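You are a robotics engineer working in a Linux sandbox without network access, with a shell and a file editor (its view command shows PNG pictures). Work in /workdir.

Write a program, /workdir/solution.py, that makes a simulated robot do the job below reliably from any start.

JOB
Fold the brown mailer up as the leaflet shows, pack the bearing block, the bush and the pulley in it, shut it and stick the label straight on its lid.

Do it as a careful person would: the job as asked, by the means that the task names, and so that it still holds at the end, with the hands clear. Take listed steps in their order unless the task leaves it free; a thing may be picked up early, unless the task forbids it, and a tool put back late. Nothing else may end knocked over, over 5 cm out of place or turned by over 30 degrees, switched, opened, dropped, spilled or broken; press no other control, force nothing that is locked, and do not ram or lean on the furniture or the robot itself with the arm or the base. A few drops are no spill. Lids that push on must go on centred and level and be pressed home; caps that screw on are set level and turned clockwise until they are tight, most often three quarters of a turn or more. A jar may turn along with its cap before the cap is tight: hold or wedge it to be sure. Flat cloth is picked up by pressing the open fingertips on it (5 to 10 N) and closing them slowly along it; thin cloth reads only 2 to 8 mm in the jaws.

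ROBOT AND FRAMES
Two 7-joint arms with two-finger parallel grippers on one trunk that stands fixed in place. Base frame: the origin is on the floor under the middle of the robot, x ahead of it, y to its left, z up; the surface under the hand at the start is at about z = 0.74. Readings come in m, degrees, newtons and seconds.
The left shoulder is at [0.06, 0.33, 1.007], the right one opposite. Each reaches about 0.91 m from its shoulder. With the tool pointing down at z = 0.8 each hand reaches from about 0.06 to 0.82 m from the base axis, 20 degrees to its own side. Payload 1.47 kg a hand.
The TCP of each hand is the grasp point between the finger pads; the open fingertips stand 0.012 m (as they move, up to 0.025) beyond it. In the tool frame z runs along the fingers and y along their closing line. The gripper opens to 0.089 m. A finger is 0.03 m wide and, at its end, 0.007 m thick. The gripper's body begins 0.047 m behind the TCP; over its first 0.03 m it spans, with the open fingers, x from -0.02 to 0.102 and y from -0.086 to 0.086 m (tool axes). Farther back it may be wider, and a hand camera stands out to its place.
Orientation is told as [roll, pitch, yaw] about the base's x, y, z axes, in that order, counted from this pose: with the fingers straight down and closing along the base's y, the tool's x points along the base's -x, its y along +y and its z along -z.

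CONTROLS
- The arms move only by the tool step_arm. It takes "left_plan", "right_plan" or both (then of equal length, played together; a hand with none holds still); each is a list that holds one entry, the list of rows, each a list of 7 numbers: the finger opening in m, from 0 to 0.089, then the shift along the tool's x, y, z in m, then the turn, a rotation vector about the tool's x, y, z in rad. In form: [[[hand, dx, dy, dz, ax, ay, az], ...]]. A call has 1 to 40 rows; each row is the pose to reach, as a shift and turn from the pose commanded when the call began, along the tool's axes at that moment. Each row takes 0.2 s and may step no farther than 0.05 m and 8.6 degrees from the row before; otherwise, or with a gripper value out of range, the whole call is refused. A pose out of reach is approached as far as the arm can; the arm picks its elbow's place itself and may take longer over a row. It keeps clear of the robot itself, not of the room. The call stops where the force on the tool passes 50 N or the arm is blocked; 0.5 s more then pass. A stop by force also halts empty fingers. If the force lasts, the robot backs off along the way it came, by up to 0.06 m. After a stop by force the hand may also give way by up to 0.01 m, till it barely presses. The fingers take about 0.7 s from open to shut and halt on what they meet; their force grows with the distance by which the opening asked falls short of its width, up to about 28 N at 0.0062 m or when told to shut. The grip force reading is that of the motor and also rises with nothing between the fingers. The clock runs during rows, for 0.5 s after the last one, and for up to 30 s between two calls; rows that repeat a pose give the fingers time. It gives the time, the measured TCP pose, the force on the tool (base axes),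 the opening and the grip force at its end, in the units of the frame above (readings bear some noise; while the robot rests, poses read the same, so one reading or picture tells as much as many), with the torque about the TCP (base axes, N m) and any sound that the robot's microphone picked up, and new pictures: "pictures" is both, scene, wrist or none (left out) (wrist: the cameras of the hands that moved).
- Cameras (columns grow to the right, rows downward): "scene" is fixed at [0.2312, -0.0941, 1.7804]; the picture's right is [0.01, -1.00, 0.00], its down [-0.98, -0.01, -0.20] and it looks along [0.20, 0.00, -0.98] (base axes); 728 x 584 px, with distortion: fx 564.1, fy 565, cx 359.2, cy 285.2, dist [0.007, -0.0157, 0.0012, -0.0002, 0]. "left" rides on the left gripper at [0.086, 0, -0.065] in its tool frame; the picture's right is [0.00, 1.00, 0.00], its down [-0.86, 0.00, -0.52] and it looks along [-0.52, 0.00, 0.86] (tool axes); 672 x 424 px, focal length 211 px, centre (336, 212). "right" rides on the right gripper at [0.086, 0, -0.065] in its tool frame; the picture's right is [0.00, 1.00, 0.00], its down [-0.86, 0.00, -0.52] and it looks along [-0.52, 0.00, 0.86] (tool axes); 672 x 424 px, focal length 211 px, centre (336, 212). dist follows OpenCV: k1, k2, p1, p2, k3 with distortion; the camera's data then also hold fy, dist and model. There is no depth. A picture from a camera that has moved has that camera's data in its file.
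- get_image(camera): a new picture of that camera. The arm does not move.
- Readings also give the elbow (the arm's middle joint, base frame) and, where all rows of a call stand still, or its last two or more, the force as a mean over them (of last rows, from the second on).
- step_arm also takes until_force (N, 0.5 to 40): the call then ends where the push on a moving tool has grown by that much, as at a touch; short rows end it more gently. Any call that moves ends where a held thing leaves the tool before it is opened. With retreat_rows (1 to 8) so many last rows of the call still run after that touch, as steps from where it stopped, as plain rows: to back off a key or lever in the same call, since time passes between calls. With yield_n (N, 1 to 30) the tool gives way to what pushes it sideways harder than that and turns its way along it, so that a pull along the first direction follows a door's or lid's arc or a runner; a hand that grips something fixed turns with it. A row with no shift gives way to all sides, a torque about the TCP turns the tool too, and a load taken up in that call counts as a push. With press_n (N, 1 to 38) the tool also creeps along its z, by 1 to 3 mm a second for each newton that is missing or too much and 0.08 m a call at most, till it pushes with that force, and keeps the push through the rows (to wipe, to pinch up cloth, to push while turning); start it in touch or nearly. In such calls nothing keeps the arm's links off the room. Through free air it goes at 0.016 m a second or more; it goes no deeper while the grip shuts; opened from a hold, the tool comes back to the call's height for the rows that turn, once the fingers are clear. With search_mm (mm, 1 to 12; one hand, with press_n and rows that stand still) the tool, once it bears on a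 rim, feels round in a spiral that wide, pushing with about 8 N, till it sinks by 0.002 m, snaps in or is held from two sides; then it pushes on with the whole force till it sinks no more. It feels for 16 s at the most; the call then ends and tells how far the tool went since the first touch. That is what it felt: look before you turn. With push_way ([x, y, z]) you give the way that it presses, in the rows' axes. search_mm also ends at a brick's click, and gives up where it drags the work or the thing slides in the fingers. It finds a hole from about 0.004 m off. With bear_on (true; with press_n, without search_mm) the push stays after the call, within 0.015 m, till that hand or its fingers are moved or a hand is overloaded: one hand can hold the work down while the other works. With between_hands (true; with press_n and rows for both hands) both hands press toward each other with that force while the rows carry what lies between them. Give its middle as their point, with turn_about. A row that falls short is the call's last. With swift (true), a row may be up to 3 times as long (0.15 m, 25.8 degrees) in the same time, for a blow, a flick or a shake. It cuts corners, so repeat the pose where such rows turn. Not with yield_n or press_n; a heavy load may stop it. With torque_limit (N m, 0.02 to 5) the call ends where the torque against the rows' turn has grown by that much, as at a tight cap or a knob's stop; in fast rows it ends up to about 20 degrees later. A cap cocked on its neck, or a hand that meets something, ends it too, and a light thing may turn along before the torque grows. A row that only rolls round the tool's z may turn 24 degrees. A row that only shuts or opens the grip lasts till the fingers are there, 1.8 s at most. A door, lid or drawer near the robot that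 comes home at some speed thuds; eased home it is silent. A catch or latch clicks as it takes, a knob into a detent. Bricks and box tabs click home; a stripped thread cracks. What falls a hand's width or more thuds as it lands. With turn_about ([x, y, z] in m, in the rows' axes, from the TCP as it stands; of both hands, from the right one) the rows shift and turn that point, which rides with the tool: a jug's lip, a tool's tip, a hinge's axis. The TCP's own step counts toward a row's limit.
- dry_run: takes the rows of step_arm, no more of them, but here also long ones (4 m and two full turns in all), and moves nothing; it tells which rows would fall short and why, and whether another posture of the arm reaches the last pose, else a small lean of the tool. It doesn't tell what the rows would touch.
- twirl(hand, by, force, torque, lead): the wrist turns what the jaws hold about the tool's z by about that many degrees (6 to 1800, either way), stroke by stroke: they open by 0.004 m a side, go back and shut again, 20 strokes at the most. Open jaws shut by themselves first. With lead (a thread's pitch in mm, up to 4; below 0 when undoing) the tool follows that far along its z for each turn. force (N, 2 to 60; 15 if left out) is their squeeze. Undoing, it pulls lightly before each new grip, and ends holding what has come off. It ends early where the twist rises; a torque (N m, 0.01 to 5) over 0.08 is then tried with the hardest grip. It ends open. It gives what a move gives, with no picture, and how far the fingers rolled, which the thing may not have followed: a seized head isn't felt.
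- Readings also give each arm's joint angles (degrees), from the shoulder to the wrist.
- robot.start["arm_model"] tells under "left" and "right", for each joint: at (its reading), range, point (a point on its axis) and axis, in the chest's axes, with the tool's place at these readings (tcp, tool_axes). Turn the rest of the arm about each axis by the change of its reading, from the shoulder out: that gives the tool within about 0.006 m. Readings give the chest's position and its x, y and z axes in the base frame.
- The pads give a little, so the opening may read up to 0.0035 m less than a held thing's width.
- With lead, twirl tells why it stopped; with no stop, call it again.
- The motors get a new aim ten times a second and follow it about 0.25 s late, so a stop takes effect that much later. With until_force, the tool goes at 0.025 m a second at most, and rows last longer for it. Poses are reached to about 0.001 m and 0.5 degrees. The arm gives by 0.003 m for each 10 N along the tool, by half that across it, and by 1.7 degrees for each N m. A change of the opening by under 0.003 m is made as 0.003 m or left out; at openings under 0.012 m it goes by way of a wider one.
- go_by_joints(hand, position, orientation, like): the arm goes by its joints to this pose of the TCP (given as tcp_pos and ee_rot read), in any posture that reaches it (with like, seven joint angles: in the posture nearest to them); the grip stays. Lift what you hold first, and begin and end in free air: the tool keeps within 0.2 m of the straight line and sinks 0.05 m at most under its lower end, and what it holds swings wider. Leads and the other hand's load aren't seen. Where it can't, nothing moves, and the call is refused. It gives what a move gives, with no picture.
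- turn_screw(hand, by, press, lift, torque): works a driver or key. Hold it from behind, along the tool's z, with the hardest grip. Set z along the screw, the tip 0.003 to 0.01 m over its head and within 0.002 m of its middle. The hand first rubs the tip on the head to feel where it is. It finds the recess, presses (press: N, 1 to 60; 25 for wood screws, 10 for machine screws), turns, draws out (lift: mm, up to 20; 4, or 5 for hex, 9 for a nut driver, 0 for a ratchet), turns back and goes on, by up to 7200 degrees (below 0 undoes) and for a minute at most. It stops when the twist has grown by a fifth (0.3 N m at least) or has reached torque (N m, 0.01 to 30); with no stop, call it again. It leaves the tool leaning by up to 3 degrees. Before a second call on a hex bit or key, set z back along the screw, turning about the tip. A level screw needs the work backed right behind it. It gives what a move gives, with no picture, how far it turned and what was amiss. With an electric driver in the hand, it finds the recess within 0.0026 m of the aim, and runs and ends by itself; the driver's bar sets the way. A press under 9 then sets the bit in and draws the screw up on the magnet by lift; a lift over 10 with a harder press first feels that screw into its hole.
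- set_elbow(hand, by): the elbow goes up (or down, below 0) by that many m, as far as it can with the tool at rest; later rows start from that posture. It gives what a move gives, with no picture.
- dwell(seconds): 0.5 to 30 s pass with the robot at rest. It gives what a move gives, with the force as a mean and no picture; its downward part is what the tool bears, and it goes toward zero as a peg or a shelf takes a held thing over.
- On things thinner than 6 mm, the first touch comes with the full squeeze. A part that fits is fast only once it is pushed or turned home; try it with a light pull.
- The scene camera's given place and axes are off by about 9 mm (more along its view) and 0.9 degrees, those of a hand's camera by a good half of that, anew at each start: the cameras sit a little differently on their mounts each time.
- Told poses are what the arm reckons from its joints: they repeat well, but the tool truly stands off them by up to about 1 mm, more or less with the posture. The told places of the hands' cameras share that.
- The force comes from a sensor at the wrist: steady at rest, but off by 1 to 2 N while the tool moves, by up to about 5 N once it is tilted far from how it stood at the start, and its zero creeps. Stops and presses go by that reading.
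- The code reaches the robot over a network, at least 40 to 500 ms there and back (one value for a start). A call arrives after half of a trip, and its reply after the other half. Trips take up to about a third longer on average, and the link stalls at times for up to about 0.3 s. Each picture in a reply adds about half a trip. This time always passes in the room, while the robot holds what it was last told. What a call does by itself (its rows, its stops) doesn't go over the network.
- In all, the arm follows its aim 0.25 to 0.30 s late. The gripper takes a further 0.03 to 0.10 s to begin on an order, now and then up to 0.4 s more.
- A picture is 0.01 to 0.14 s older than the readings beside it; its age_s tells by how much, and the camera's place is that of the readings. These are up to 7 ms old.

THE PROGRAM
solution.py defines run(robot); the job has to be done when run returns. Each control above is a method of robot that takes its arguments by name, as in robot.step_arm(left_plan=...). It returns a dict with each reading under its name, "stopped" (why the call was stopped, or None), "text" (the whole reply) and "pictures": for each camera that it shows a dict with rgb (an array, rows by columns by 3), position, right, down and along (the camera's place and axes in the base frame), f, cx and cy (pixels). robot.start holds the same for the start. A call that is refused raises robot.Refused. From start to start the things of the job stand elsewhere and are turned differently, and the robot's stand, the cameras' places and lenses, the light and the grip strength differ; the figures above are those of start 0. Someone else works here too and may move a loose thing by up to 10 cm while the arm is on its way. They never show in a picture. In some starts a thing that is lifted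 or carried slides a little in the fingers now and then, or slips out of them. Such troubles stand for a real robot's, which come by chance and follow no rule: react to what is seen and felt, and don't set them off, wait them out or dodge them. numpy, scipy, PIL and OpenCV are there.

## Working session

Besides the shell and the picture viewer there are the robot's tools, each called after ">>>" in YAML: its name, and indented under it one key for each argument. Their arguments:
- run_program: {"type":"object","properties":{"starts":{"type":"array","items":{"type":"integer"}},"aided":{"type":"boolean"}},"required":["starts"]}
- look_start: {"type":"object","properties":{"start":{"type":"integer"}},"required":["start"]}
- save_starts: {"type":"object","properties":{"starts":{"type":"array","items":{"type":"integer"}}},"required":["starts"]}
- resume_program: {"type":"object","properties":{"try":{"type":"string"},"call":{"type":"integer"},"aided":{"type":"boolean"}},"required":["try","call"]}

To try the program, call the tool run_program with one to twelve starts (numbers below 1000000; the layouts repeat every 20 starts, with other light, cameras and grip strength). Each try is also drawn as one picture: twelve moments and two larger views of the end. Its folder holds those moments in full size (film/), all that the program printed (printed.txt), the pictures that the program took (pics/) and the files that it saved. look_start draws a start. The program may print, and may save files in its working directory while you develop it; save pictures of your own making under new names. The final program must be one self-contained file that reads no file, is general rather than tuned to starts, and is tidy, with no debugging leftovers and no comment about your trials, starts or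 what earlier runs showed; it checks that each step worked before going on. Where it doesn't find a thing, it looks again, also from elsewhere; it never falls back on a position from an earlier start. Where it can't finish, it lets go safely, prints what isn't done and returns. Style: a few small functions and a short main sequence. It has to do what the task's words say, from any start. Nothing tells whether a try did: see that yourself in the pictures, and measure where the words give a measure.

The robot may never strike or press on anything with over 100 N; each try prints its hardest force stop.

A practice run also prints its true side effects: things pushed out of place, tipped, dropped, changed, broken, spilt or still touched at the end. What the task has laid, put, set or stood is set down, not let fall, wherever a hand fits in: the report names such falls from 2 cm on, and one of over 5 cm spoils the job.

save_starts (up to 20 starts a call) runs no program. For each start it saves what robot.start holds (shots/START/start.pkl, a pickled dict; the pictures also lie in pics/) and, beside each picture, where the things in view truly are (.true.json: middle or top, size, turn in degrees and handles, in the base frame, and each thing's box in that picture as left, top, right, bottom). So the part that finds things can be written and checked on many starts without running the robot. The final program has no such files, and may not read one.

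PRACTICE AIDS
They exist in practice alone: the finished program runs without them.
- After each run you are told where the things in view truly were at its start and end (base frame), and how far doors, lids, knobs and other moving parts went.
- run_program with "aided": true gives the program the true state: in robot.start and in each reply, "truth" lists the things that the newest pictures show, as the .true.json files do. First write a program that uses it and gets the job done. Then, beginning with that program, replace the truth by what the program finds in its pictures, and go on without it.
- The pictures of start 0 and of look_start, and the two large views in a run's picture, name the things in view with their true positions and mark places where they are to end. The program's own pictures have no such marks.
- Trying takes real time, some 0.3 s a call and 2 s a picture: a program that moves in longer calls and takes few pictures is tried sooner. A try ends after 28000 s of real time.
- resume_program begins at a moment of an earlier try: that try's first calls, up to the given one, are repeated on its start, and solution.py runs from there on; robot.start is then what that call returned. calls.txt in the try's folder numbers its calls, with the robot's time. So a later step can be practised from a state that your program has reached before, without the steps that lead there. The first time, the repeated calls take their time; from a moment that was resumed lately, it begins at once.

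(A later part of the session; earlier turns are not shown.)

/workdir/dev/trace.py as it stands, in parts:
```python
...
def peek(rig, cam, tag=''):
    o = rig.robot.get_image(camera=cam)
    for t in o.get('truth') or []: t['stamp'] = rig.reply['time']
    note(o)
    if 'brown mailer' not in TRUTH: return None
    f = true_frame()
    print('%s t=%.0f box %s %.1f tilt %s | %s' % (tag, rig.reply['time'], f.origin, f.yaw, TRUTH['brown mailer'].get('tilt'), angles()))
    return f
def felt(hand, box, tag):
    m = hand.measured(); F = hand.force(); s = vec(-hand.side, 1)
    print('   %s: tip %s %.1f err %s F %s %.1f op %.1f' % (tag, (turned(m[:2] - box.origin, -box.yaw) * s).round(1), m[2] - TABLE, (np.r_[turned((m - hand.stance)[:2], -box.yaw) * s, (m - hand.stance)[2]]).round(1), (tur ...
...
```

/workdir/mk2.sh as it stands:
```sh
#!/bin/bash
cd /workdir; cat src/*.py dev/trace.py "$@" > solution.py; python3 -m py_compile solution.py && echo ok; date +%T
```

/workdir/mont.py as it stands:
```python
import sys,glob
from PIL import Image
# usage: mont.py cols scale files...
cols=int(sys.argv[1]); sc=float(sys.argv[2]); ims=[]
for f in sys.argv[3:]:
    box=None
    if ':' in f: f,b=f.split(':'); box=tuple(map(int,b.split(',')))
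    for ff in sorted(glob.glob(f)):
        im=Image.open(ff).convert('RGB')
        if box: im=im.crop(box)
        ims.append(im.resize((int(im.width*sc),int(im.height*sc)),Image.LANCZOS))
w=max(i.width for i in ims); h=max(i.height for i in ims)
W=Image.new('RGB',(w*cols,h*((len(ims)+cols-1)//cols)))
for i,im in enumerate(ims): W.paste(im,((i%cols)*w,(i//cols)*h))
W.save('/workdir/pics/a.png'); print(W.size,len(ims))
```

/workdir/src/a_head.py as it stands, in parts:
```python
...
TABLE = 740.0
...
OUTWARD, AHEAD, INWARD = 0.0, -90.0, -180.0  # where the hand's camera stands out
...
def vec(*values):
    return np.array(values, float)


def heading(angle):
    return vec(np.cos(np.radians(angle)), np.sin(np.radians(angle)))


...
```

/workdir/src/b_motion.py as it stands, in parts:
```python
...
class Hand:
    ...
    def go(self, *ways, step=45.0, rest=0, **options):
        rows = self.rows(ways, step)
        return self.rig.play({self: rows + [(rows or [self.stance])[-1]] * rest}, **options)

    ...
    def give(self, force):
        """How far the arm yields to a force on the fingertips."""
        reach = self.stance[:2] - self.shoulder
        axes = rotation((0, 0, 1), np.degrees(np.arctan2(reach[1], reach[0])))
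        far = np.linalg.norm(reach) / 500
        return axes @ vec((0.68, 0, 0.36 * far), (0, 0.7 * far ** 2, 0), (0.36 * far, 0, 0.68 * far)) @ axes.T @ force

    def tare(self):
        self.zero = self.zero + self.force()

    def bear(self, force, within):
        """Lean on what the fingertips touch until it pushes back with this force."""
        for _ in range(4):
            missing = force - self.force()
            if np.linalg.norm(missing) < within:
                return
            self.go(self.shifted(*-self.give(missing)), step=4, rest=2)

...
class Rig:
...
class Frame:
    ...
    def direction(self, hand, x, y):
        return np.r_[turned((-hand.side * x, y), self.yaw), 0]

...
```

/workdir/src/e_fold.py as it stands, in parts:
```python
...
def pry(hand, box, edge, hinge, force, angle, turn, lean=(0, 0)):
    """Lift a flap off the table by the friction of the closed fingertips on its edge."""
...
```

>>> resume_program:
  try: "039_start16"
  call: 65
  aided: true

```text
start 16: the program ran to its end; ended at 162 s after 31 calls; force stops 0; side effects: ship box is still touched; picture: runs/040_start16/film.png
truly, at the start (base frame, m): brown mailer middle [0.513, 0.027, 0.741], turned 136.0 degrees; bearing block middle [0.321, 0.324, 0.748], turned 22.0 degrees; brown mailer inside top [0.51, 0.024, 0.743], turned 136.0 degrees; bush middle [0.435, 0.433, 0.748], turned 132.0 degrees; pulley middle [0.582, 0.345, 0.748], turned -136.0 degrees; label middle [0.416, -0.36, 0.815], turned -90.0 degrees; brown mailer left back ear middle [0.54, -0.116, 0.741], turned to 0.0 degrees (shut 90.0, open 0.0); brown mailer back wall middle [0.454, -0.035, 0.741], turned to -0.0 degrees (shut 90.0, open 0.0); brown mailer left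 lid wing middle [0.475, -0.171, 0.741], turned to 0.0 degrees (shut 90.0, open 0.0); brown mailer lid middle [0.396, -0.095, 0.741], turned to -0.0 degrees (shut 90.0, open 0.0); brown mailer left outer wall middle [0.607, -0.063, 0.741], turned to -0.0 degrees (shut 90.0, open 0.0); brown mailer left wall top middle [0.632, -0.087, 0.741], turned to 0.0 degrees (shut 90.0, open 0.0); brown mailer left inner wall middle [0.657, -0.111, 0.741], turned to 0.0 degrees (shut 90.0, open 0.0); brown mailer tuck flap middle [0.34, -0.153, 0.741], turned to -0.0 degrees (shut 90.0, open 0.0); brown mailer left front ear middle [0.657, 0.006, 0.741], turned to -0.0 degrees (shut 90.0, open 0.0); brown mailer right inner wall middle [0.369, 0.165, 0.741], turned to 0.0 degrees (shut 90.0, open 0.0)
truly, at the end (base frame, m): brown mailer middle [0.478, 0.041, 0.741], turned 103.0 degrees; bearing block middle [0.321, 0.324, 0.748], turned 22.0 degrees; brown mailer inside top [0.474, 0.04, 0.743], turned 103.0 degrees; bush middle [0.435, 0.433, 0.748], turned 132.0 degrees; pulley middle [0.582, 0.345, 0.748], turned -136.0 degrees; label middle [0.416, -0.36, 0.815], turned -90.0 degrees; brown mailer right outer wall middle [0.448, 0.168, 0.742], turned to 0.1 degrees (shut 90.0, open 0.0); brown mailer front wall middle [0.541, 0.056, 0.771], turned to 68.7 degrees (shut 90.0, open 0.0); brown mailer back wall middle [0.411, 0.025, 0.769], turned to 62.0 degrees (shut 90.0, open 0.0); brown mailer right front ear middle [0.514, 0.172, 0.769], turned to -1.3 degrees (shut 90.0, open 0.0); brown mailer right back ear middle [0.384, 0.141, 0.768], turned to -0.9 degrees (shut 90.0, open 0.0); brown mailer left inner wall middle [0.523, -0.152, 0.75], turned to -0.4 degrees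 (shut 90.0, open 0.0); brown mailer right wall top middle [0.44, 0.202, 0.742], turned to -0.5 degrees (shut 90.0, open 0.0); brown mailer left wall top middle [0.515, -0.119, 0.747], turned to -0.8 degrees (shut 90.0, open 0.0); brown mailer lid middle [0.375, 0.017, 0.845], turned to 3.1 degrees (shut 90.0, open 0.0); brown mailer right lid wing middle [0.35, 0.124, 0.845], turned to 0.1 degrees (shut 90.0, open 0.0)
truly, parts that move: brown mailer left back ear turns from 90 (shut) to 0 (open) degrees: 0 at the start, -3.5 to 142.8 on the way, 75.4 at the end; brown mailer back wall turns from 90 (shut) to 0 (open) degrees: -0 at the start, -0.1 to 68.5 on the way, 62 at the end; brown mailer left lid wing turns from 90 (shut) to 0 (open) degrees: 0 at the start, 0 to 9.2 on the way, 1.1 at the end; brown mailer lid turns from 90 (shut) to 0 (open) degrees: -0 at the start, -0.1 to 3.7 on the way, 3.1 at the end; brown mailer left outer wall turns from 90 (shut) to 0 (open) degrees: -0 at the start, -0 to 24 on the way, 24 at the end; brown mailer left wall top turns from 90 (shut) to 0 (open) degrees: 0 at the start, -0.8 to 14.3 on the way, -0.8 at the end; brown mailer left inner wall turns from 90 (shut) to 0 (open) degrees: 0 at the start, -0.4 to 13.3 on the way, -0.4 at the end; brown mailer tuck flap turns from 90 (shut) to 0 (open) degrees: -0 at the start, -0 to -0 on the way, -0 at the end
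start t=122 box [478.  41.] 103.3 tilt 0 | bw=62 fw=69 lid=3 rbe=-1 rfe=-1
   bite: tip [234.9   0.2] -0.2 err [ 5.1 -0.7  0.5] F [ 6.5 -0.9] 2.1 op 0.0
   lift 1.5: tip [234.8   0.5] 1.7 err [ 5.  -0.5 -0.9] F [ 6.5 -1.5] 0.5 op 0.0
   lift 3: tip [234.6   0.8] 5.4 err [ 4.9 -0.3 -0.5] F [ 6.6 -1.2] 0.6 op 0.0
   lift 6: tip [233.8   1. ] 12.5 err [ 4.7 -0.2 -0.1] F [ 6.2 -1.7] 1.0 op 0.0
l t=135 box [478.  41.] 103.3 tilt 0 | bw=62 fw=69 lfe=77 liw=5 lwt=5 lid=3 rbe=-1 rfe=-1
   lift 12: tip [230.8   1.3] 25.6 err [ 3.7 -0.1 -0.1] F [ 5.  -1.3] 1.4 op 0.0
   lift 24: tip [221.3   2. ] 51.0 err [ 2.4  0.1 -0. ] F [ 3.5 -0.6] 1.4 op 0.0
   lift 36: tip [205.7   2.3] 73.5 err [-0.   0.  -0.6] F [0.3 0.7] 0.4 op 0.0
l t=141 box [478.  41.] 103.3 tilt 0 | bw=62 fw=69 lbe=75 lfe=77 low=1 lid=3 rbe=-1 rfe=-1
let go t=143 box [478.  41.] 103.3 tilt 0 | bw=62 fw=69 lbe=75 lfe=77 low=1 lid=3 rbe=-1 rfe=-1
   bite: tip [235.    0.4] -0.2 err [ 6.8  0.2 -0.1] F [8.4 0.1] 1.2 op 0.0
   lift 1.5: tip [234.8   0.2] 2.6 err [ 6.6 -0.1 -0.5] F [ 7.9 -0.9] 0.4 op 0.0
   lift 3: tip [234.6   0.5] 5.9 err [ 6.5  0.1 -0.5] F [ 7.7 -1. ] 0.8 op 0.0
   lift 6: tip [233.6   0.5] 12.5 err [ 6.  -0.1 -0.4] F [ 7.3 -1.1] 1.1 op 0.0
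l t=154 box [478.  41.] 103.3 tilt 0 | bw=62 fw=69 lbe=75 lfe=77 liw=5 low=2 lwt=5 lid=3 rbe=-1 rfe=-1
   lift 12: tip [229.7   0.8] 25.8 err [ 4.2 -0.1 -0.1] F [ 5.3 -0.9] 1.3 op 0.0
   lift 24: tip [220.2   0.7] 50.7 err [ 2.7 -0.8 -0.1] F [ 3.3 -1.2] 1.1 op 0.0
   lift 36: tip [205.4   2.8] 73.3 err [ 0.8  0.7 -0.1] F [2.6 1.2] 1.6 op 0.0
l t=160 box [478.  41.] 103.3 tilt 0 | bw=62 fw=69 lbe=75 lfe=77 liw=13 low=24 lwt=14 lid=3 rbe=-1 rfe=-1
let go t=162 box [478.  41.] 103.3 tilt 0 | bw=62 fw=69 lbe=75 lfe=77 low=24 lwt=-1 lid=3 rbe=-1 rfe=-1
```

```bash
cd /workdir; cat > dev/m3.py <<'EOF'
def raise_flap(hand, box):
    def stance(lift, length, out=0.0, up=0.0):
        return box.stance(hand, 98.3 + length * heading(lift)[0] + 5.5 + out, 0, length * heading(lift)[1] + up, AHEAD)
    def push(lift, force):
        return force * box.direction(hand, 1, 0) + vec(0, 0, 1)
    hand.go(stance(0, 131, 8, 80), stance(0, 131, 8, 10), rest=2)
    hand.tare()
    hand.go((stance(0, 131, 8, -0.7), 6), (stance(0, 131, 1, -0.7), 2.5))
    hand.bear(push(0, 8) + vec(0, 0, 1), 1.5)
    felt(hand, box, 'bite')
    offset = hand.stance[:3] - stance(0, 131)[:3] + hand.give(push(0, 8))
    ways = [(2, 131, 8, 3), (6, 130, 7.5, 6), (12, 127.5, 7, 10), (24, 122, 6, 15), (36, 114, 5, 20), (50, 105, 3, 25), (65, 100, 2, 25)]
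    hand.go(*[(stance(a, r) + np.r_[offset - hand.give(push(a, f)), 0, 0, 0, 0], s) for a, r, f, s in ways], rest=2)
    felt(hand, box, 'raised')
def run(robot):
    rig = Rig(robot); L, R = rig.left, rig.right
    box = peek(rig, 'right', 'start')
    hand = R
    raise_flap(R, box)
    peek(rig, 'left', 'raised')
    def st(x, z, opening, lean):
        # inner finger's inner tip corner at (x, z)
        s = box.stance(hand, x + opening / 2 * heading(lean)[0], 0, 0, AHEAD, (lean, 0), opening)
        s[2] = TABLE + z - opening / 2 * heading(lean)[1]
        return s
    for x, z, op, lean in ((120, 98, 20, 5), (100, 100, 38, 10), (85, 92, 38, 15), (72, 80, 38, 15), (66, 64, 38, 15), (65, 48, 38, 10), (66, 32, 36, 3), (78, 30, 24, 0), (88, 30, 13, 0)):
        hand.go(st(x, z, op, lean), step=12, rest=2)
        felt(hand, box, 'roll %d %d' % (x, z))
        peek(rig, 'left', '')
EOF
./mk2.sh dev/m3.py
```

```text
ok
08:49:05
```

>>> resume_program:
  try: "039_start16"
  call: 65
  aided: true

```text
start 16: the program ran to its end; ended at 150 s after 25 calls; force stops 0; side effects: ship box is still touched; ship box left front ear is still touched; ship box left back ear is still touched; picture: runs/041_start16/film.png
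truly, at the start (base frame, m): brown mailer middle [0.513, 0.027, 0.741], turned 136.0 degrees; bearing block middle [0.321, 0.324, 0.748], turned 22.0 degrees; brown mailer inside top [0.51, 0.024, 0.743], turned 136.0 degrees; bush middle [0.435, 0.433, 0.748], turned 132.0 degrees; pulley middle [0.582, 0.345, 0.748], turned -136.0 degrees; label middle [0.416, -0.36, 0.815], turned -90.0 degrees; brown mailer left back ear middle [0.54, -0.116, 0.741], turned to 0.0 degrees (shut 90.0, open 0.0); brown mailer back wall middle [0.454, -0.035, 0.741], turned to -0.0 degrees (shut 90.0, open 0.0); brown mailer left lid wing middle [0.475, -0.171, 0.741], turned to 0.0 degrees (shut 90.0, open 0.0); brown mailer lid middle [0.396, -0.095, 0.741], turned to -0.0 degrees (shut 90.0, open 0.0); brown mailer left outer wall middle [0.607, -0.063, 0.741], turned to -0.0 degrees (shut 90.0, open 0.0); brown mailer left wall top middle [0.632, -0.087, 0.741], turned to 0.0 degrees (shut 90.0, open 0.0); brown mailer left inner wall middle [0.657, -0.111, 0.741], turned to 0.0 degrees (shut 90.0, open 0.0); brown mailer tuck flap middle [0.34, -0.153, 0.741], turned to -0.0 degrees (shut 90.0, open 0.0); brown mailer left front ear middle [0.657, 0.006, 0.741], turned to -0.0 degrees (shut 90.0, open 0.0); brown mailer right inner wall middle [0.369, 0.165, 0.741], turned to 0.0 degrees (shut 90.0, open 0.0)
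truly, at the end (base frame, m): brown mailer middle [0.478, 0.041, 0.741], turned 103.0 degrees; brown mailer inside top [0.474, 0.04, 0.743], turned 103.0 degrees; label middle [0.416, -0.36, 0.815], turned -90.0 degrees; brown mailer left front ear middle [0.543, -0.048, 0.778], turned to 74.5 degrees (shut 90.0, open 0.0); brown mailer left back ear middle [0.454, -0.068, 0.779], turned to 75.6 degrees (shut 90.0, open 0.0); brown mailer left outer wall middle [0.508, -0.086, 0.741], turned to 0.0 degrees (shut 90.0, open 0.0); brown mailer right outer wall middle [0.448, 0.167, 0.742], turned to 0.1 degrees (shut 90.0, open 0.0); brown mailer front wall middle [0.541, 0.056, 0.771], turned to 70.6 degrees (shut 90.0, open 0.0); brown mailer back wall middle [0.411, 0.025, 0.769], turned to 61.1 degrees (shut 90.0, open 0.0); brown mailer left wall top middle [0.516, -0.119, 0.742], turned to 5.9 degrees (shut 90.0, open 0.0); brown mailer right back ear middle [0.384, 0.14, 0.768], turned to -0.9 degrees (shut 90.0, open 0.0); brown mailer right wall top middle [0.44, 0.201, 0.742], turned to -0.5 degrees (shut 90.0, open 0.0); brown mailer left inner wall middle [0.524, -0.152, 0.749], turned to 5.9 degrees (shut 90.0, open 0.0); brown mailer left lid wing middle [0.4, -0.091, 0.844], turned to 1.1 degrees (shut 90.0, open 0.0); brown mailer lid middle [0.374, 0.016, 0.844], turned to 3.1 degrees (shut 90.0, open 0.0); brown mailer right lid wing middle [0.348, 0.123, 0.844], turned to 0.1 degrees (shut 90.0, open 0.0)
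truly, parts that move: brown mailer left back ear turns from 90 (shut) to 0 (open) degrees: 0 at the start, 0 to 75.6 on the way, 75.6 at the end; brown mailer back wall turns from 90 (shut) to 0 (open) degrees: -0 at the start, -0 to 62.2 on the way, 61.1 at the end; brown mailer left lid wing turns from 90 (shut) to 0 (open) degrees: 0 at the start, 0 to 1.1 on the way, 1.1 at the end; brown mailer lid turns from 90 (shut) to 0 (open) degrees: -0 at the start, -0 to 3.2 on the way, 3.1 at the end; brown mailer left outer wall turns from 90 (shut) to 0 (open) degrees: -0 at the start, -0 to 0.1 on the way, 0 at the end; brown mailer left wall top turns from 90 (shut) to 0 (open) degrees: 0 at the start, 0 to 5.9 on the way, 5.9 at the end; brown mailer left inner wall turns from 90 (shut) to 0 (open) degrees: 0 at the start, 0 to 5.9 on the way, 5.9 at the end; brown mailer tuck flap turns from 90 (shut) to 0 (open) degrees: -0 at the start, -0 to -0 on the way, -0 at the end
start t=122 box [478.  41.] 103.3 tilt 0 | bw=62 fw=69 lbe=75 lfe=77 lid=3 rbe=-1 rfe=-1
   bite: tip [234.8  -0. ] -0.2 err [ 5.7 -0.  -0. ] F [7. 1.] 1.6 op 0.0
   raised: tip [144.7  -0. ] 90.6 err [ 0.2 -0.   0.3] F [0.1 0.5] 0.5 op 0.0
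raised t=133 box [478.  41.] 103.3 tilt 0 | bw=62 fw=69 lbe=75 lfe=77 liw=6 llw=1 lwt=6 lid=3 rbe=-1 rfe=-1
   roll 120 98: tip [130.2  -0.2] 97.8 err [ 0.3 -0.2  0.7] F [0.1 0.4] 0.6 op 20.1
 t=135 box [478.  41.] 103.3 tilt 0 | bw=62 fw=69 lbe=75 lfe=77 liw=6 llw=1 lwt=6 lid=3 rbe=-1 rfe=-1
   roll 100 100: tip [119.6  -0.1] 97.4 err [ 0.9 -0.1  0.7] F [0.2 0.8] 0.6 op 38.0
 t=137 box [478.  41.] 103.3 tilt 0 | bw=62 fw=69 lbe=75 lfe=77 liw=6 llw=1 lwt=6 lid=3 rbe=-1 rfe=-1
   roll 85 92: tip [103.9  -0.2] 87.7 err [ 0.6 -0.2  0.6] F [0.3 0.5] 0.8 op 38.0
 t=139 box [478.  41.] 103.3 tilt 0 | bw=62 fw=69 lbe=75 lfe=77 liw=6 llw=1 lwt=6 lid=3 rbe=-1 rfe=-1
   roll 72 80: tip [90.8  0.2] 75.6 err [0.4 0.2 0.5] F [0.2 0.6] 0.8 op 38.0
 t=140 box [478.  41.] 103.3 tilt 0 | bw=62 fw=69 lbe=75 lfe=77 liw=6 llw=1 lwt=6 lid=3 rbe=-1 rfe=-1
   roll 66 64: tip [84.5  0.5] 59.4 err [0.2 0.5 0.3] F [0.2 0.6] 0.5 op 38.0
 t=142 box [478.  41.] 103.3 tilt 0 | bw=62 fw=69 lbe=75 lfe=77 liw=6 llw=1 lwt=6 lid=3 rbe=-1 rfe=-1
   roll 65 48: tip [83.6  0. ] 45.4 err [-0.1  0.   0.7] F [0.4 0.5] 0.4 op 38.0
 t=144 box [478.  41.] 103.3 tilt 0 | bw=62 fw=69 lbe=75 lfe=77 liw=6 llw=1 lwt=6 lid=3 rbe=-1 rfe=-1
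   roll 66 32: tip [85.2  0.7] 33.6 err [1.2 0.7 2.5] F [2.4 5.5] 6.3 op 35.6
 t=146 box [478.  41.] 103.3 tilt 0 | bw=62 fw=71 lbe=74 lfe=74 liw=6 llw=1 lwt=6 lid=3 rbe=-1 rfe=-1
   roll 78 30: tip [90.7  0.4] 31.9 err [0.7 0.4 1.9] F [1.6 3.3] 4.5 op 24.1
 t=148 box [478.  41.] 103.3 tilt 0 | bw=61 fw=71 lbe=75 lfe=74 liw=6 llw=1 lwt=6 lid=3 rbe=-1 rfe=-1
   roll 88 30: tip [95.4  0.3] 31.9 err [0.9 0.3 1.9] F [1.3 3.9] 4.5 op 13.2
 t=150 box [478.  41.] 103.3 tilt 0 | bw=61 fw=71 lbe=76 lfe=74 liw=6 llw=1 lwt=6 lid=3 rbe=-1 rfe=-1
```

```bash
cd /workdir; cat > dev/m3.py <<'EOF'
def raise_flap(hand, box):
    def stance(lift, length, out=0.0, up=0.0):
        return box.stance(hand, 98.3 + length * heading(lift)[0] + 5.5 + out, 0, length * heading(lift)[1] + up, AHEAD)
    def push(lift, force):
        return force * box.direction(hand, 1, 0) + vec(0, 0, 1)
    hand.go(stance(0, 131, 8, 80), stance(0, 131, 8, 10), rest=2)
    hand.tare()
    hand.go((stance(0, 131, 8, -0.7), 6), (stance(0, 131, 1, -0.7), 2.5))
    hand.bear(push(0, 8) + vec(0, 0, 1), 1.5)
    felt(hand, box, 'bite')
    offset = hand.stance[:3] - stance(0, 131)[:3] + hand.give(push(0, 8))
    print(offset)
    ways = [(2, 131, 8, 3), (6, 130, 7.5, 6), (12, 127.5, 7, 10), (18, 125, 6.5, 15), (24, 122, 6, 15), (30, 118, 5.5, 20), (36, 114, 5, 20), (50, 105, 3, 25), (65, 100, 2, 25)]
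    for a, r, f, s in ways:
        hand.go((stance(a, r) + np.r_[offset - hand.give(push(a, f)), 0, 0, 0, 0], s), rest=2)
        felt(hand, box, 'lift %d' % a)
        if a > 5: peek(hand.rig, 'right', ''); 
def run(robot):
    rig = Rig(robot); L, R = rig.left, rig.right
    box = peek(rig, 'right', 'start')
    raise_flap(R, box)
EOF
./mk2.sh dev/m3.py
```

```text
ok
08:51:07
```

>>> resume_program:
  try: "039_start16"
  call: 65
  aided: true

```text
start 16: the program ran to its end; ended at 146 s after 23 calls; force stops 0; side effects: ship box is still touched; picture: runs/042_start16/film.png
truly, at the start (base frame, m): brown mailer middle [0.513, 0.027, 0.741], turned 136.0 degrees; bearing block middle [0.321, 0.324, 0.748], turned 22.0 degrees; brown mailer inside top [0.51, 0.024, 0.743], turned 136.0 degrees; bush middle [0.435, 0.433, 0.748], turned 132.0 degrees; pulley middle [0.582, 0.345, 0.748], turned -136.0 degrees; label middle [0.416, -0.36, 0.815], turned -90.0 degrees; brown mailer left back ear middle [0.54, -0.116, 0.741], turned to 0.0 degrees (shut 90.0, open 0.0); brown mailer back wall middle [0.454, -0.035, 0.741], turned to -0.0 degrees (shut 90.0, open 0.0); brown mailer left lid wing middle [0.475, -0.171, 0.741], turned to 0.0 degrees (shut 90.0, open 0.0); brown mailer lid middle [0.396, -0.095, 0.741], turned to -0.0 degrees (shut 90.0, open 0.0); brown mailer left outer wall middle [0.607, -0.063, 0.741], turned to -0.0 degrees (shut 90.0, open 0.0); brown mailer left wall top middle [0.632, -0.087, 0.741], turned to 0.0 degrees (shut 90.0, open 0.0); brown mailer left inner wall middle [0.657, -0.111, 0.741], turned to 0.0 degrees (shut 90.0, open 0.0); brown mailer tuck flap middle [0.34, -0.153, 0.741], turned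 to -0.0 degrees (shut 90.0, open 0.0); brown mailer left front ear middle [0.657, 0.006, 0.741], turned to -0.0 degrees (shut 90.0, open 0.0); brown mailer right inner wall middle [0.369, 0.165, 0.741], turned to 0.0 degrees (shut 90.0, open 0.0)
truly, at the end (base frame, m): brown mailer middle [0.478, 0.041, 0.741], turned 103.0 degrees; brown mailer inside top [0.474, 0.04, 0.743], turned 103.0 degrees; label middle [0.416, -0.36, 0.815], turned -90.0 degrees; brown mailer right outer wall middle [0.448, 0.168, 0.742], turned to 0.1 degrees (shut 90.0, open 0.0); brown mailer front wall middle [0.541, 0.056, 0.771], turned to 68.7 degrees (shut 90.0, open 0.0); brown mailer back wall middle [0.411, 0.025, 0.769], turned to 62.1 degrees (shut 90.0, open 0.0); brown mailer right front ear middle [0.514, 0.172, 0.769], turned to -1.3 degrees (shut 90.0, open 0.0); brown mailer right back ear middle [0.384, 0.141, 0.768], turned to -0.9 degrees (shut 90.0, open 0.0); brown mailer left front ear middle [0.543, -0.047, 0.778], turned to 76.6 degrees (shut 90.0, open 0.0); brown mailer left back ear middle [0.455, -0.068, 0.779], turned to 75.4 degrees (shut 90.0, open 0.0); brown mailer left lid wing middle [0.401, -0.09, 0.845], turned to 1.1 degrees (shut 90.0, open 0.0); brown mailer right wall top middle [0.44, 0.201, 0.742], turned to -0.5 degrees (shut 90.0, open 0.0); brown mailer left outer wall middle [0.508, -0.085, 0.741], turned to 0.0 degrees (shut 90.0, open 0.0); brown mailer left wall top middle [0.516, -0.119, 0.742], turned to 4.6 degrees (shut 90.0, open 0.0); brown mailer left inner wall middle [0.524, -0.152, 0.749], turned to 8.4 degrees (shut 90.0, open 0.0); brown mailer lid middle [0.375, 0.017, 0.845], turned to 3.1 degrees (shut 90.0, open 0.0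)
truly, parts that move: brown mailer left back ear turns from 90 (shut) to 0 (open) degrees: 0 at the start, 0 to 75.4 on the way, 75.4 at the end; brown mailer back wall turns from 90 (shut) to 0 (open) degrees: -0 at the start, -0 to 62.1 on the way, 62.1 at the end; brown mailer left lid wing turns from 90 (shut) to 0 (open) degrees: 0 at the start, 0 to 1.1 on the way, 1.1 at the end; brown mailer lid turns from 90 (shut) to 0 (open) degrees: -0 at the start, -0 to 3.2 on the way, 3.1 at the end; brown mailer left outer wall turns from 90 (shut) to 0 (open) degrees: -0 at the start, -0 to 0.2 on the way, 0 at the end; brown mailer left wall top turns from 90 (shut) to 0 (open) degrees: 0 at the start, 0 to 21.4 on the way, 4.6 at the end; brown mailer left inner wall turns from 90 (shut) to 0 (open) degrees: 0 at the start, 0 to 27.4 on the way, 8.4 at the end; brown mailer tuck flap turns from 90 (shut) to 0 (open) degrees: -0 at the start, -0 to -0 on the way, -0 at the end
start t=122 box [478.  41.] 103.3 tilt 0 | bw=62 fw=69 lbe=75 lfe=77 lid=3 rbe=-1 rfe=-1
   bite: tip [234.7  -0.1] -0.2 err [ 6.1 -0.2  0.8] F [8.1 0.3] 2.4 op 0.0
[ 0.05  0.8  -0.59]
   lift 2: tip [234.6   0.1] 2.8 err [ 6.1  0.  -0.7] F [ 7.7 -0.7] 0.7 op 0.0
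   lift 6: tip [233.2   0.3] 13.2 err [6.  0.2 0.7] F [ 8.1 -0.1] 1.5 op 0.0
 t=133 box [478.  41.] 103.3 tilt 0 | bw=62 fw=69 lbe=75 lfe=77 liw=6 lwt=6 lid=3 rbe=-1 rfe=-1
   lift 12: tip [228.8   0.2] 25.9 err [5.8 0.1 0.5] F [8.2 1. ] 2.7 op 0.0
 t=135 box [478.  41.] 103.3 tilt 0 | bw=62 fw=69 lbe=75 lfe=77 liw=12 lwt=12 lid=3 rbe=-1 rfe=-1
   lift 18: tip [222.2   0.2] 38.0 err [4.7 0.  0.4] F [6.7 1.7] 3.3 op 0.0
 t=137 box [478.  41.] 103.3 tilt 0 | bw=62 fw=69 lbe=75 lfe=77 liw=20 lwt=17 lid=3 rbe=-1 rfe=-1
   lift 24: tip [213.4   0.4] 48.5 err [ 3.   0.2 -0.1] F [3.8 0.5] 2.2 op 0.0
 t=139 box [478.  41.] 103.3 tilt 0 | bw=62 fw=69 lbe=75 lfe=77 liw=27 lwt=21 lid=3 rbe=-1 rfe=-1
   lift 30: tip [201.8   0.7] 57.9 err [ 0.3  0.6 -0.1] F [0.5 0.7] 0.6 op 0.0
 t=140 box [478.  41.] 103.3 tilt 0 | bw=62 fw=69 lbe=75 lfe=77 liw=8 llw=1 lwt=5 lid=3 rbe=-1 rfe=-1
   lift 36: tip [192.1   0.2] 66.8 err [0.2 0.1 0.8] F [0.3 0.6] 0.5 op 0.0
 t=142 box [478.  41.] 103.3 tilt 0 | bw=62 fw=69 lbe=75 lfe=77 liw=8 llw=1 lwt=5 lid=3 rbe=-1 rfe=-1
   lift 50: tip [169.   -0.1] 79.6 err [ 0.5 -0.3  0.3] F [0.3 0.5] 0.3 op 0.0
 t=144 box [478.  41.] 103.3 tilt 0 | bw=62 fw=69 lbe=75 lfe=77 liw=8 llw=1 lwt=5 lid=3 rbe=-1 rfe=-1
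   lift 65: tip [144.1   0.5] 90.0 err [0.2 0.3 0.5] F [0.  0.2] 0.4 op 0.0
 t=146 box [478.  41.] 103.3 tilt 0 | bw=62 fw=69 lbe=75 lfe=77 liw=8 llw=1 lwt=5 lid=3 rbe=-1 rfe=-1
```

```bash
cd /workdir; cat > dev/m3.py <<'EOF'
def run(robot):
    rig = Rig(robot); L, R = rig.left, rig.right
    box = peek(rig, 'right', 'start')
    hand = R
    pry(R, box, (228.3, 0), (165, 0), 10, 68, AHEAD)
    def st(x, z, opening, lean):
        # inner finger's inner tip corner at (x, z)
        s = box.stance(hand, x + (7 + opening / 2) * heading(lean)[0], 0, 0, AHEAD, (lean, 0), opening)
        s[2] = TABLE + z - (7 + opening / 2) * heading(lean)[1]
        return s
    hand.go(st(232, 50, 0, 22), st(230, 8, 0, 22), rest=2); hand.tare()
    peek(rig, 'right', 'rest')
    for x, z, op, lean in ((215, 9, 0, 22), (203, 25, 0, 22), (190, 45, 0, 22), (170, 65, 0, 22), (145, 82, 10, 22), (115, 95, 25, 20), (95, 98, 38, 20), (80, 92, 38, 20), (66, 80, 38, 20), (59, 66, 38, 15)):
        hand.go(st(x, z, op, lean), step=12, rest=2)
        felt(hand, box, 'roll %d %d' % (x, z))
        peek(rig, 'left', '')
EOF
./mk2.sh dev/m3.py
```

```text
ok
08:53:52
```

>>> resume_program:
  try: "039_start16"
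  call: 65
  aided: true

```text
start 16: the program ran to its end; ended at 156 s after 31 calls; force stops 0; side effects: ship box is still touched; ship box left inner is still touched; picture: runs/043_start16/film.png
truly, at the start (base frame, m): brown mailer middle [0.513, 0.027, 0.741], turned 136.0 degrees; bearing block middle [0.321, 0.324, 0.748], turned 22.0 degrees; brown mailer inside top [0.51, 0.024, 0.743], turned 136.0 degrees; bush middle [0.435, 0.433, 0.748], turned 132.0 degrees; pulley middle [0.582, 0.345, 0.748], turned -136.0 degrees; label middle [0.416, -0.36, 0.815], turned -90.0 degrees; brown mailer left back ear middle [0.54, -0.116, 0.741], turned to 0.0 degrees (shut 90.0, open 0.0); brown mailer back wall middle [0.454, -0.035, 0.741], turned to -0.0 degrees (shut 90.0, open 0.0); brown mailer left lid wing middle [0.475, -0.171, 0.741], turned to 0.0 degrees (shut 90.0, open 0.0); brown mailer lid middle [0.396, -0.095, 0.741], turned to -0.0 degrees (shut 90.0, open 0.0); brown mailer left outer wall middle [0.607, -0.063, 0.741], turned to -0.0 degrees (shut 90.0, open 0.0); brown mailer left wall top middle [0.632, -0.087, 0.741], turned to 0.0 degrees (shut 90.0, open 0.0); brown mailer left inner wall middle [0.657, -0.111, 0.741], turned to 0.0 degrees (shut 90.0, open 0.0); brown mailer tuck flap middle [0.34, -0.153, 0.741], turned to -0.0 degrees (shut 90.0, open 0.0); brown mailer left front ear middle [0.657, 0.006, 0.741], turned to -0.0 degrees (shut 90.0, open 0.0); brown mailer right inner wall middle [0.369, 0.165, 0.741], turned to 0.0 degrees (shut 90.0, open 0.0)
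truly, at the end (base frame, m): brown mailer middle [0.478, 0.041, 0.741], turned 103.0 degrees; brown mailer inside top [0.474, 0.04, 0.743], turned 103.0 degrees; pulley middle [0.582, 0.345, 0.748], turned -136.0 degrees; label middle [0.416, -0.36, 0.815], turned -90.0 degrees; brown mailer left wall top middle [0.5, -0.055, 0.808], turned to 12.0 degrees (shut 90.0, open 0.0); brown mailer left inner wall middle [0.493, -0.024, 0.805], turned to 89.4 degrees (shut 90.0, open 0.0); brown mailer left outer wall middle [0.501, -0.055, 0.773], turned to 89.5 degrees (shut 90.0, open 0.0); brown mailer left front ear middle [0.542, -0.042, 0.778], turned to 89.3 degrees (shut 90.0, open 0.0); brown mailer left back ear middle [0.454, -0.063, 0.779], turned to 89.3 degrees (shut 90.0, open 0.0); brown mailer right outer wall middle [0.448, 0.167, 0.742], turned to 0.1 degrees (shut 90.0, open 0.0); brown mailer front wall middle [0.542, 0.056, 0.77], turned to 67.5 degrees (shut 90.0, open 0.0); brown mailer back wall middle [0.411, 0.025, 0.769], turned to 62.0 degrees (shut 90.0, open 0.0); brown mailer right front ear middle [0.515, 0.172, 0.769], turned to -1.3 degrees (shut 90.0, open 0.0); brown mailer right back ear middle [0.384, 0.141, 0.768], turned to -0.9 degrees (shut 90.0, open 0.0); brown mailer left lid wing middle [0.401, -0.091, 0.845], turned to 1.1 degrees (shut 90.0, open 0.0); brown mailer right wall top middle [0.44, 0.201, 0.742], turned to -0.5 degrees (shut 90.0, open 0.0)
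truly, parts that move: brown mailer left back ear turns from 90 (shut) to 0 (open) degrees: 0 at the start, 0 to 89.3 on the way, 89.3 at the end; brown mailer back wall turns from 90 (shut) to 0 (open) degrees: -0 at the start, -0 to 62.1 on the way, 62 at the end; brown mailer left lid wing turns from 90 (shut) to 0 (open) degrees: 0 at the start, 0 to 1.1 on the way, 1.1 at the end; brown mailer lid turns from 90 (shut) to 0 (open) degrees: -0 at the start, -0 to 3.2 on the way, 3.1 at the end; brown mailer left outer wall turns from 90 (shut) to 0 (open) degrees: -0 at the start, -0.1 to 89.5 on the way, 89.5 at the end; brown mailer left wall top turns from 90 (shut) to 0 (open) degrees: 0 at the start, 0 to 12.6 on the way, 12 at the end; brown mailer left inner wall turns from 90 (shut) to 0 (open) degrees: 0 at the start, 0 to 89.4 on the way, 89.4 at the end; brown mailer tuck flap turns from 90 (shut) to 0 (open) degrees: -0 at the start, -0 to -0 on the way, -0 at the end
start t=122 box [478.  41.] 103.3 tilt 0 | bw=62 fw=69 lbe=75 lfe=77 lid=3 rbe=-1 rfe=-1
   bite: tip [234.7  -0. ] -0.3 err [ 7.6 -0.4  0.2] F [ 9.6 -0.4] 2.5 op 0.0
   pried: tip [195.7   0.5] 57.0 err [ 3.7 -3.2  5.2] F [ 5.4 -1.7] 9.1 op 0.0
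top t=132 box [478.  41.] 103.3 tilt 0 | bw=62 fw=69 lbe=75 lfe=77 liw=63 llw=1 lwt=6 lid=3 rbe=-1 rfe=-1
rest t=136 box [478.  41.] 103.3 tilt 0 | bw=62 fw=69 lbe=75 lfe=77 liw=29 llw=1 lid=3 rbe=-1 rfe=-1
   roll 215 9: tip [222.2   0.3] 5.9 err [ 0.7  0.3 -0.4] F [0.7 0.6] 0.7 op 0.0
 t=138 box [478.  41.] 103.3 tilt 0 | bw=62 fw=69 lbe=75 lfe=77 liw=32 llw=1 lwt=2 lid=3 rbe=-1 rfe=-1
   roll 203 25: tip [210.5  -0.1] 22.1 err [ 1.  -0.1 -0.2] F [0.7 0.9] 0.7 op 0.0
 t=140 box [478.  41.] 103.3 tilt 0 | bw=62 fw=69 lbe=75 lfe=77 liw=41 llw=1 low=4 lwt=5 lid=3 rbe=-1 rfe=-1
   roll 190 45: tip [197.7   0.3] 42.5 err [1.2 0.3 0.1] F [0.5 1. ] -0.1 op 0.0
 t=142 box [478.  41.] 103.3 tilt 0 | bw=62 fw=69 lbe=75 lfe=77 liw=46 llw=1 low=11 lwt=7 lid=3 rbe=-1 rfe=-1
   roll 170 65: tip [177.2   0.2] 62.3 err [ 0.7  0.2 -0.1] F [1.  1.2] 0.0 op 0.0
 t=144 box [478.  41.] 103.3 tilt 0 | bw=62 fw=69 lbe=75 lfe=77 liw=52 llw=1 low=23 lwt=9 lid=3 rbe=-1 rfe=-1
   roll 145 82: tip [157.1  -0.2] 78.1 err [ 1.  -0.2  0.6] F [1.2 0.3] 0.3 op 9.2
 t=146 box [478.  41.] 103.3 tilt 0 | bw=62 fw=69 lbe=75 lfe=77 liw=52 llw=1 low=40 lwt=9 lid=3 rbe=-1 rfe=-1
   roll 115 95: tip [133.9  -0.4] 89.2 err [ 0.5 -0.4  0.9] F [1.1 0.4] 0.8 op 24.8
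 t=148 box [478.  41.] 103.3 tilt 0 | bw=62 fw=69 lbe=75 lfe=77 liw=49 llw=1 low=60 lwt=8 lid=3 rbe=-1 rfe=-1
   roll 95 98: tip [119.6   0.3] 89.9 err [0.1 0.3 0.8] F [1.3 0.6] 0.7 op 38.0
 t=150 box [478.  41.] 103.3 tilt 0 | bw=62 fw=68 lbe=80 lfe=81 liw=49 llw=1 low=72 lwt=8 lid=3 rbe=-1 rfe=-1
   roll 80 92: tip [105.9  -0.5] 83.7 err [ 1.4 -0.5  0.6] F [0.8 0.3] 1.4 op 38.0
 t=152 box [478.  41.] 103.3 tilt 0 | bw=62 fw=68 lbe=83 lfe=84 liw=57 llw=1 low=77 lwt=10 lid=3 rbe=-1 rfe=-1
   roll 66 80: tip [91.1  0.1] 72.0 err [0.7 0.1 0.9] F [-0.2 -0.9] 2.8 op 38.0
 t=154 box [478.  41.] 103.3 tilt 0 | bw=62 fw=68 lbe=86 lfe=87 liw=71 llw=1 low=84 lwt=13 lid=3 rbe=-1 rfe=-1
   roll 59 66: tip [84.5 -0.2] 60.3 err [ 0.4 -0.2  1.1] F [0.3 1.1] 2.2 op 38.0
 t=156 box [478.  41.] 103.3 tilt 0 | bw=62 fw=68 lbe=89 lfe=89 liw=89 llw=1 low=90 lwt=12 lid=3 rbe=-1 rfe=-1
```

```bash
cd /workdir; tail -3 runs/043_start16/calls.txt; cat > dev/m3.py <<'EOF'
def run(robot):
    rig = Rig(robot); L, R = rig.left, rig.right
    box = peek(rig, 'left', 'start')
    hand = R; hand.zero = vec(0.5, 0.3, 0.5)
    def st(x, z, opening, lean):
        s = box.stance(hand, x + (7 + opening / 2) * heading(lean)[0], 0, 0, AHEAD, (lean, 0), opening)
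        s[2] = TABLE + z - (7 + opening / 2) * heading(lean)[1]
        return s
    for x, z, op, lean in ((57, 52, 38, 10), (56, 40, 38, 5), (58, 28, 35, 0), (68, 25, 25, 0), (76, 25, 17, 0), (81, 25, 12, 0), (84, 25, 9, 0), (84, 25, 3, 0)):
        hand.go(st(x, z, op, lean), step=12, rest=3)
        felt(hand, box, 'roll %d %d' % (x, z)); print('      grip', rig.reply['right_gripper_force'])
        peek(rig, 'left', '')
    peek(rig, 'right', '')
EOF
./mk2.sh dev/m3.py
```

```text
94 153.9 s get_image
95 155.6 s step_arm
96 155.8 s get_image
ok
08:55:23
```

>>> resume_program:
  try: "043_start16"
  call: 95
  aided: true

```text
start 16: the program ran to its end; ended at 174 s after 18 calls; force stops 0; side effects: ship box is still touched; ship box left side is still touched; ship box left inner is still touched; picture: runs/044_start16/film.png
truly, at the start (base frame, m): brown mailer middle [0.513, 0.027, 0.741], turned 136.0 degrees; bearing block middle [0.321, 0.324, 0.748], turned 22.0 degrees; brown mailer inside top [0.51, 0.024, 0.743], turned 136.0 degrees; bush middle [0.435, 0.433, 0.748], turned 132.0 degrees; pulley middle [0.582, 0.345, 0.748], turned -136.0 degrees; label middle [0.416, -0.36, 0.815], turned -90.0 degrees; brown mailer left back ear middle [0.54, -0.116, 0.741], turned to 0.0 degrees (shut 90.0, open 0.0); brown mailer back wall middle [0.454, -0.035, 0.741], turned to -0.0 degrees (shut 90.0, open 0.0); brown mailer left lid wing middle [0.475, -0.171, 0.741], turned to 0.0 degrees (shut 90.0, open 0.0); brown mailer lid middle [0.396, -0.095, 0.741], turned to -0.0 degrees (shut 90.0, open 0.0); brown mailer left outer wall middle [0.607, -0.063, 0.741], turned to -0.0 degrees (shut 90.0, open 0.0); brown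 mailer left wall top middle [0.632, -0.087, 0.741], turned to 0.0 degrees (shut 90.0, open 0.0); brown mailer left inner wall middle [0.657, -0.111, 0.741], turned to 0.0 degrees (shut 90.0, open 0.0); brown mailer tuck flap middle [0.34, -0.153, 0.741], turned to -0.0 degrees (shut 90.0, open 0.0); brown mailer left front ear middle [0.657, 0.006, 0.741], turned to -0.0 degrees (shut 90.0, open 0.0); brown mailer right inner wall middle [0.369, 0.165, 0.741], turned to 0.0 degrees (shut 90.0, open 0.0)
truly, at the end (base frame, m): brown mailer middle [0.478, 0.041, 0.741], turned 103.0 degrees; brown mailer inside top [0.474, 0.04, 0.743], turned 103.0 degrees; label middle [0.416, -0.36, 0.815], turned -90.0 degrees; brown mailer left inner wall middle [0.496, -0.037, 0.783], turned to 114.8 degrees (shut 90.0, open 0.0); brown mailer left wall top middle [0.5, -0.054, 0.807], turned to 35.9 degrees (shut 90.0, open 0.0); brown mailer left outer wall middle [0.501, -0.055, 0.773], turned to 89.5 degrees (shut 90.0, open 0.0); brown mailer left front ear middle [0.542, -0.042, 0.778], turned to 89.3 degrees (shut 90.0, open 0.0); brown mailer left back ear middle [0.454, -0.063, 0.779], turned to 89.4 degrees (shut 90.0, open 0.0); brown mailer right outer wall middle [0.448, 0.167, 0.742], turned to 0.1 degrees (shut 90.0, open 0.0); brown mailer front wall middle [0.542, 0.056, 0.77], turned to 68.1 degrees (shut 90.0, open 0.0); brown mailer back wall middle [0.411, 0.025, 0.77], turned to 62.4 degrees (shut 90.0, open 0.0); brown mailer right front ear middle [0.515, 0.171, 0.769], turned to -1.3 degrees (shut 90.0, open 0.0); brown mailer right back ear middle [0.384, 0.14, 0.768], turned to -0.9 degrees (shut 90.0, open 0.0); brown mailer right wall top middle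 [0.44, 0.201, 0.742], turned to -0.5 degrees (shut 90.0, open 0.0); brown mailer left lid wing middle [0.402, -0.091, 0.845], turned to 1.1 degrees (shut 90.0, open 0.0); brown mailer lid middle [0.376, 0.016, 0.845], turned to 3.1 degrees (shut 90.0, open 0.0)
truly, parts that move: brown mailer left back ear turns from 90 (shut) to 0 (open) degrees: 0 at the start, 0 to 90 on the way, 89.4 at the end; brown mailer back wall turns from 90 (shut) to 0 (open) degrees: -0 at the start, -0 to 62.4 on the way, 62.4 at the end; brown mailer left lid wing turns from 90 (shut) to 0 (open) degrees: 0 at the start, 0 to 1.1 on the way, 1.1 at the end; brown mailer lid turns from 90 (shut) to 0 (open) degrees: -0 at the start, -0 to 3.2 on the way, 3.1 at the end; brown mailer left outer wall turns from 90 (shut) to 0 (open) degrees: -0 at the start, -0.1 to 90.3 on the way, 89.5 at the end; brown mailer left wall top turns from 90 (shut) to 0 (open) degrees: 0 at the start, 0 to 35.9 on the way, 35.9 at the end; brown mailer left inner wall turns from 90 (shut) to 0 (open) degrees: 0 at the start, 0 to 125.7 on the way, 114.8 at the end; brown mailer tuck flap turns from 90 (shut) to 0 (open) degrees: -0 at the start, -0 to -0 on the way, -0 at the end
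start t=156 box [478.  41.] 103.3 tilt 0 | bw=62 fw=68 lbe=89 lfe=89 liw=89 llw=1 low=90 lwt=12 rbe=-1 rfe=-1
   roll 57 52: tip [82.9  0.4] 47.3 err [ 0.3  0.4 -0.2] F [0.4 0.3] 1.6 op 38.0
      grip 0.8
 t=158 box [478.  41.] 103.3 tilt 0 | bw=62 fw=68 lbe=89 lfe=89 liw=112 llw=1 low=89 lwt=10 rbe=-1 rfe=-1
   roll 56 40: tip [81.6 -0.4] 37.0 err [-0.3 -0.4 -0.7] F [-0.4  0.4] 1.8 op 38.0
      grip 0.6
 t=160 box [478.  41.] 103.3 tilt 0 | bw=62 fw=68 lbe=89 lfe=89 liw=125 llw=1 low=90 lwt=9 rbe=-1 rfe=-1
   roll 58 28: tip [81.5 -0.7] 30.9 err [-1.  -0.7  2.9] F [0.2 1.5] 7.4 op 36.0
      grip 2.2
 t=162 box [478.  41.] 103.3 tilt 0 | bw=62 fw=68 lbe=90 lfe=90 liw=126 llw=1 low=90 lwt=16 rbe=-1 rfe=-1
   roll 68 25: tip [83.6 -0.8] 30.0 err [-3.9 -0.8  5. ] F [-3.9  1.2] 8.3 op 32.7
      grip 15.4
 t=164 box [478.  41.] 103.3 tilt 0 | bw=62 fw=68 lbe=90 lfe=90 liw=122 llw=1 low=90 lwt=23 rbe=-1 rfe=-1
   roll 76 25: tip [85.1 -1. ] 29.9 err [-6.4 -1.   4.9] F [-6.8  0.8] 8.1 op 29.7
      grip 23.6
 t=167 box [478.  41.] 103.3 tilt 0 | bw=62 fw=68 lbe=90 lfe=89 liw=119 llw=1 low=90 lwt=31 rbe=-1 rfe=-1
   roll 81 25: tip [85.8 -1.1] 29.9 err [-8.2 -1.1  4.9] F [-9.3  0.6] 7.6 op 29.0
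      grip 21.4
 t=169 box [478.  41.] 103.3 tilt 0 | bw=62 fw=68 lbe=89 lfe=89 liw=116 llw=1 low=90 lwt=34 rbe=-1 rfe=-1
   roll 84 25: tip [86.1 -1.1] 30.0 err [-9.4 -1.1  5. ] F [-10.8  -0.7] 6.8 op 28.7
      grip 21.1
 t=171 box [478.  41.] 103.3 tilt 0 | bw=62 fw=68 lbe=89 lfe=89 liw=116 llw=1 low=90 lwt=35 rbe=-1 rfe=-1
   roll 84 25: tip [86.3 -1.1] 30.3 err [-6.2 -1.1  5.3] F [-6.2  2.7] 10.3 op 28.7
      grip 21.2
 t=173 box [478.  41.] 103.3 tilt 0 | bw=62 fw=68 lbe=89 lfe=89 liw=115 llw=1 low=90 lwt=36 rbe=-1 rfe=-1
 t=173 box [478.  41.] 103.3 tilt 0 | bw=62 fw=68 lbe=89 lfe=89 liw=115 llw=1 low=90 lwt=36 rbe=-1 rfe=-1
```

```bash
cd /workdir; ls runs/044_start16/pics | grep png | tail -5; python3 mont.py 2 1.4 $(ls runs/044_start16/pics/*left.png | sed -n '3p;$p') $(ls runs/044_start16/pics/*right.png | tail -1) runs/044_start16/film/$(ls runs/044_start16/film | tail -1)
```

```text
133_left.png
135_left.png
137_left.png
139_left.png
140_right.png
(1880, 1186) 4
```

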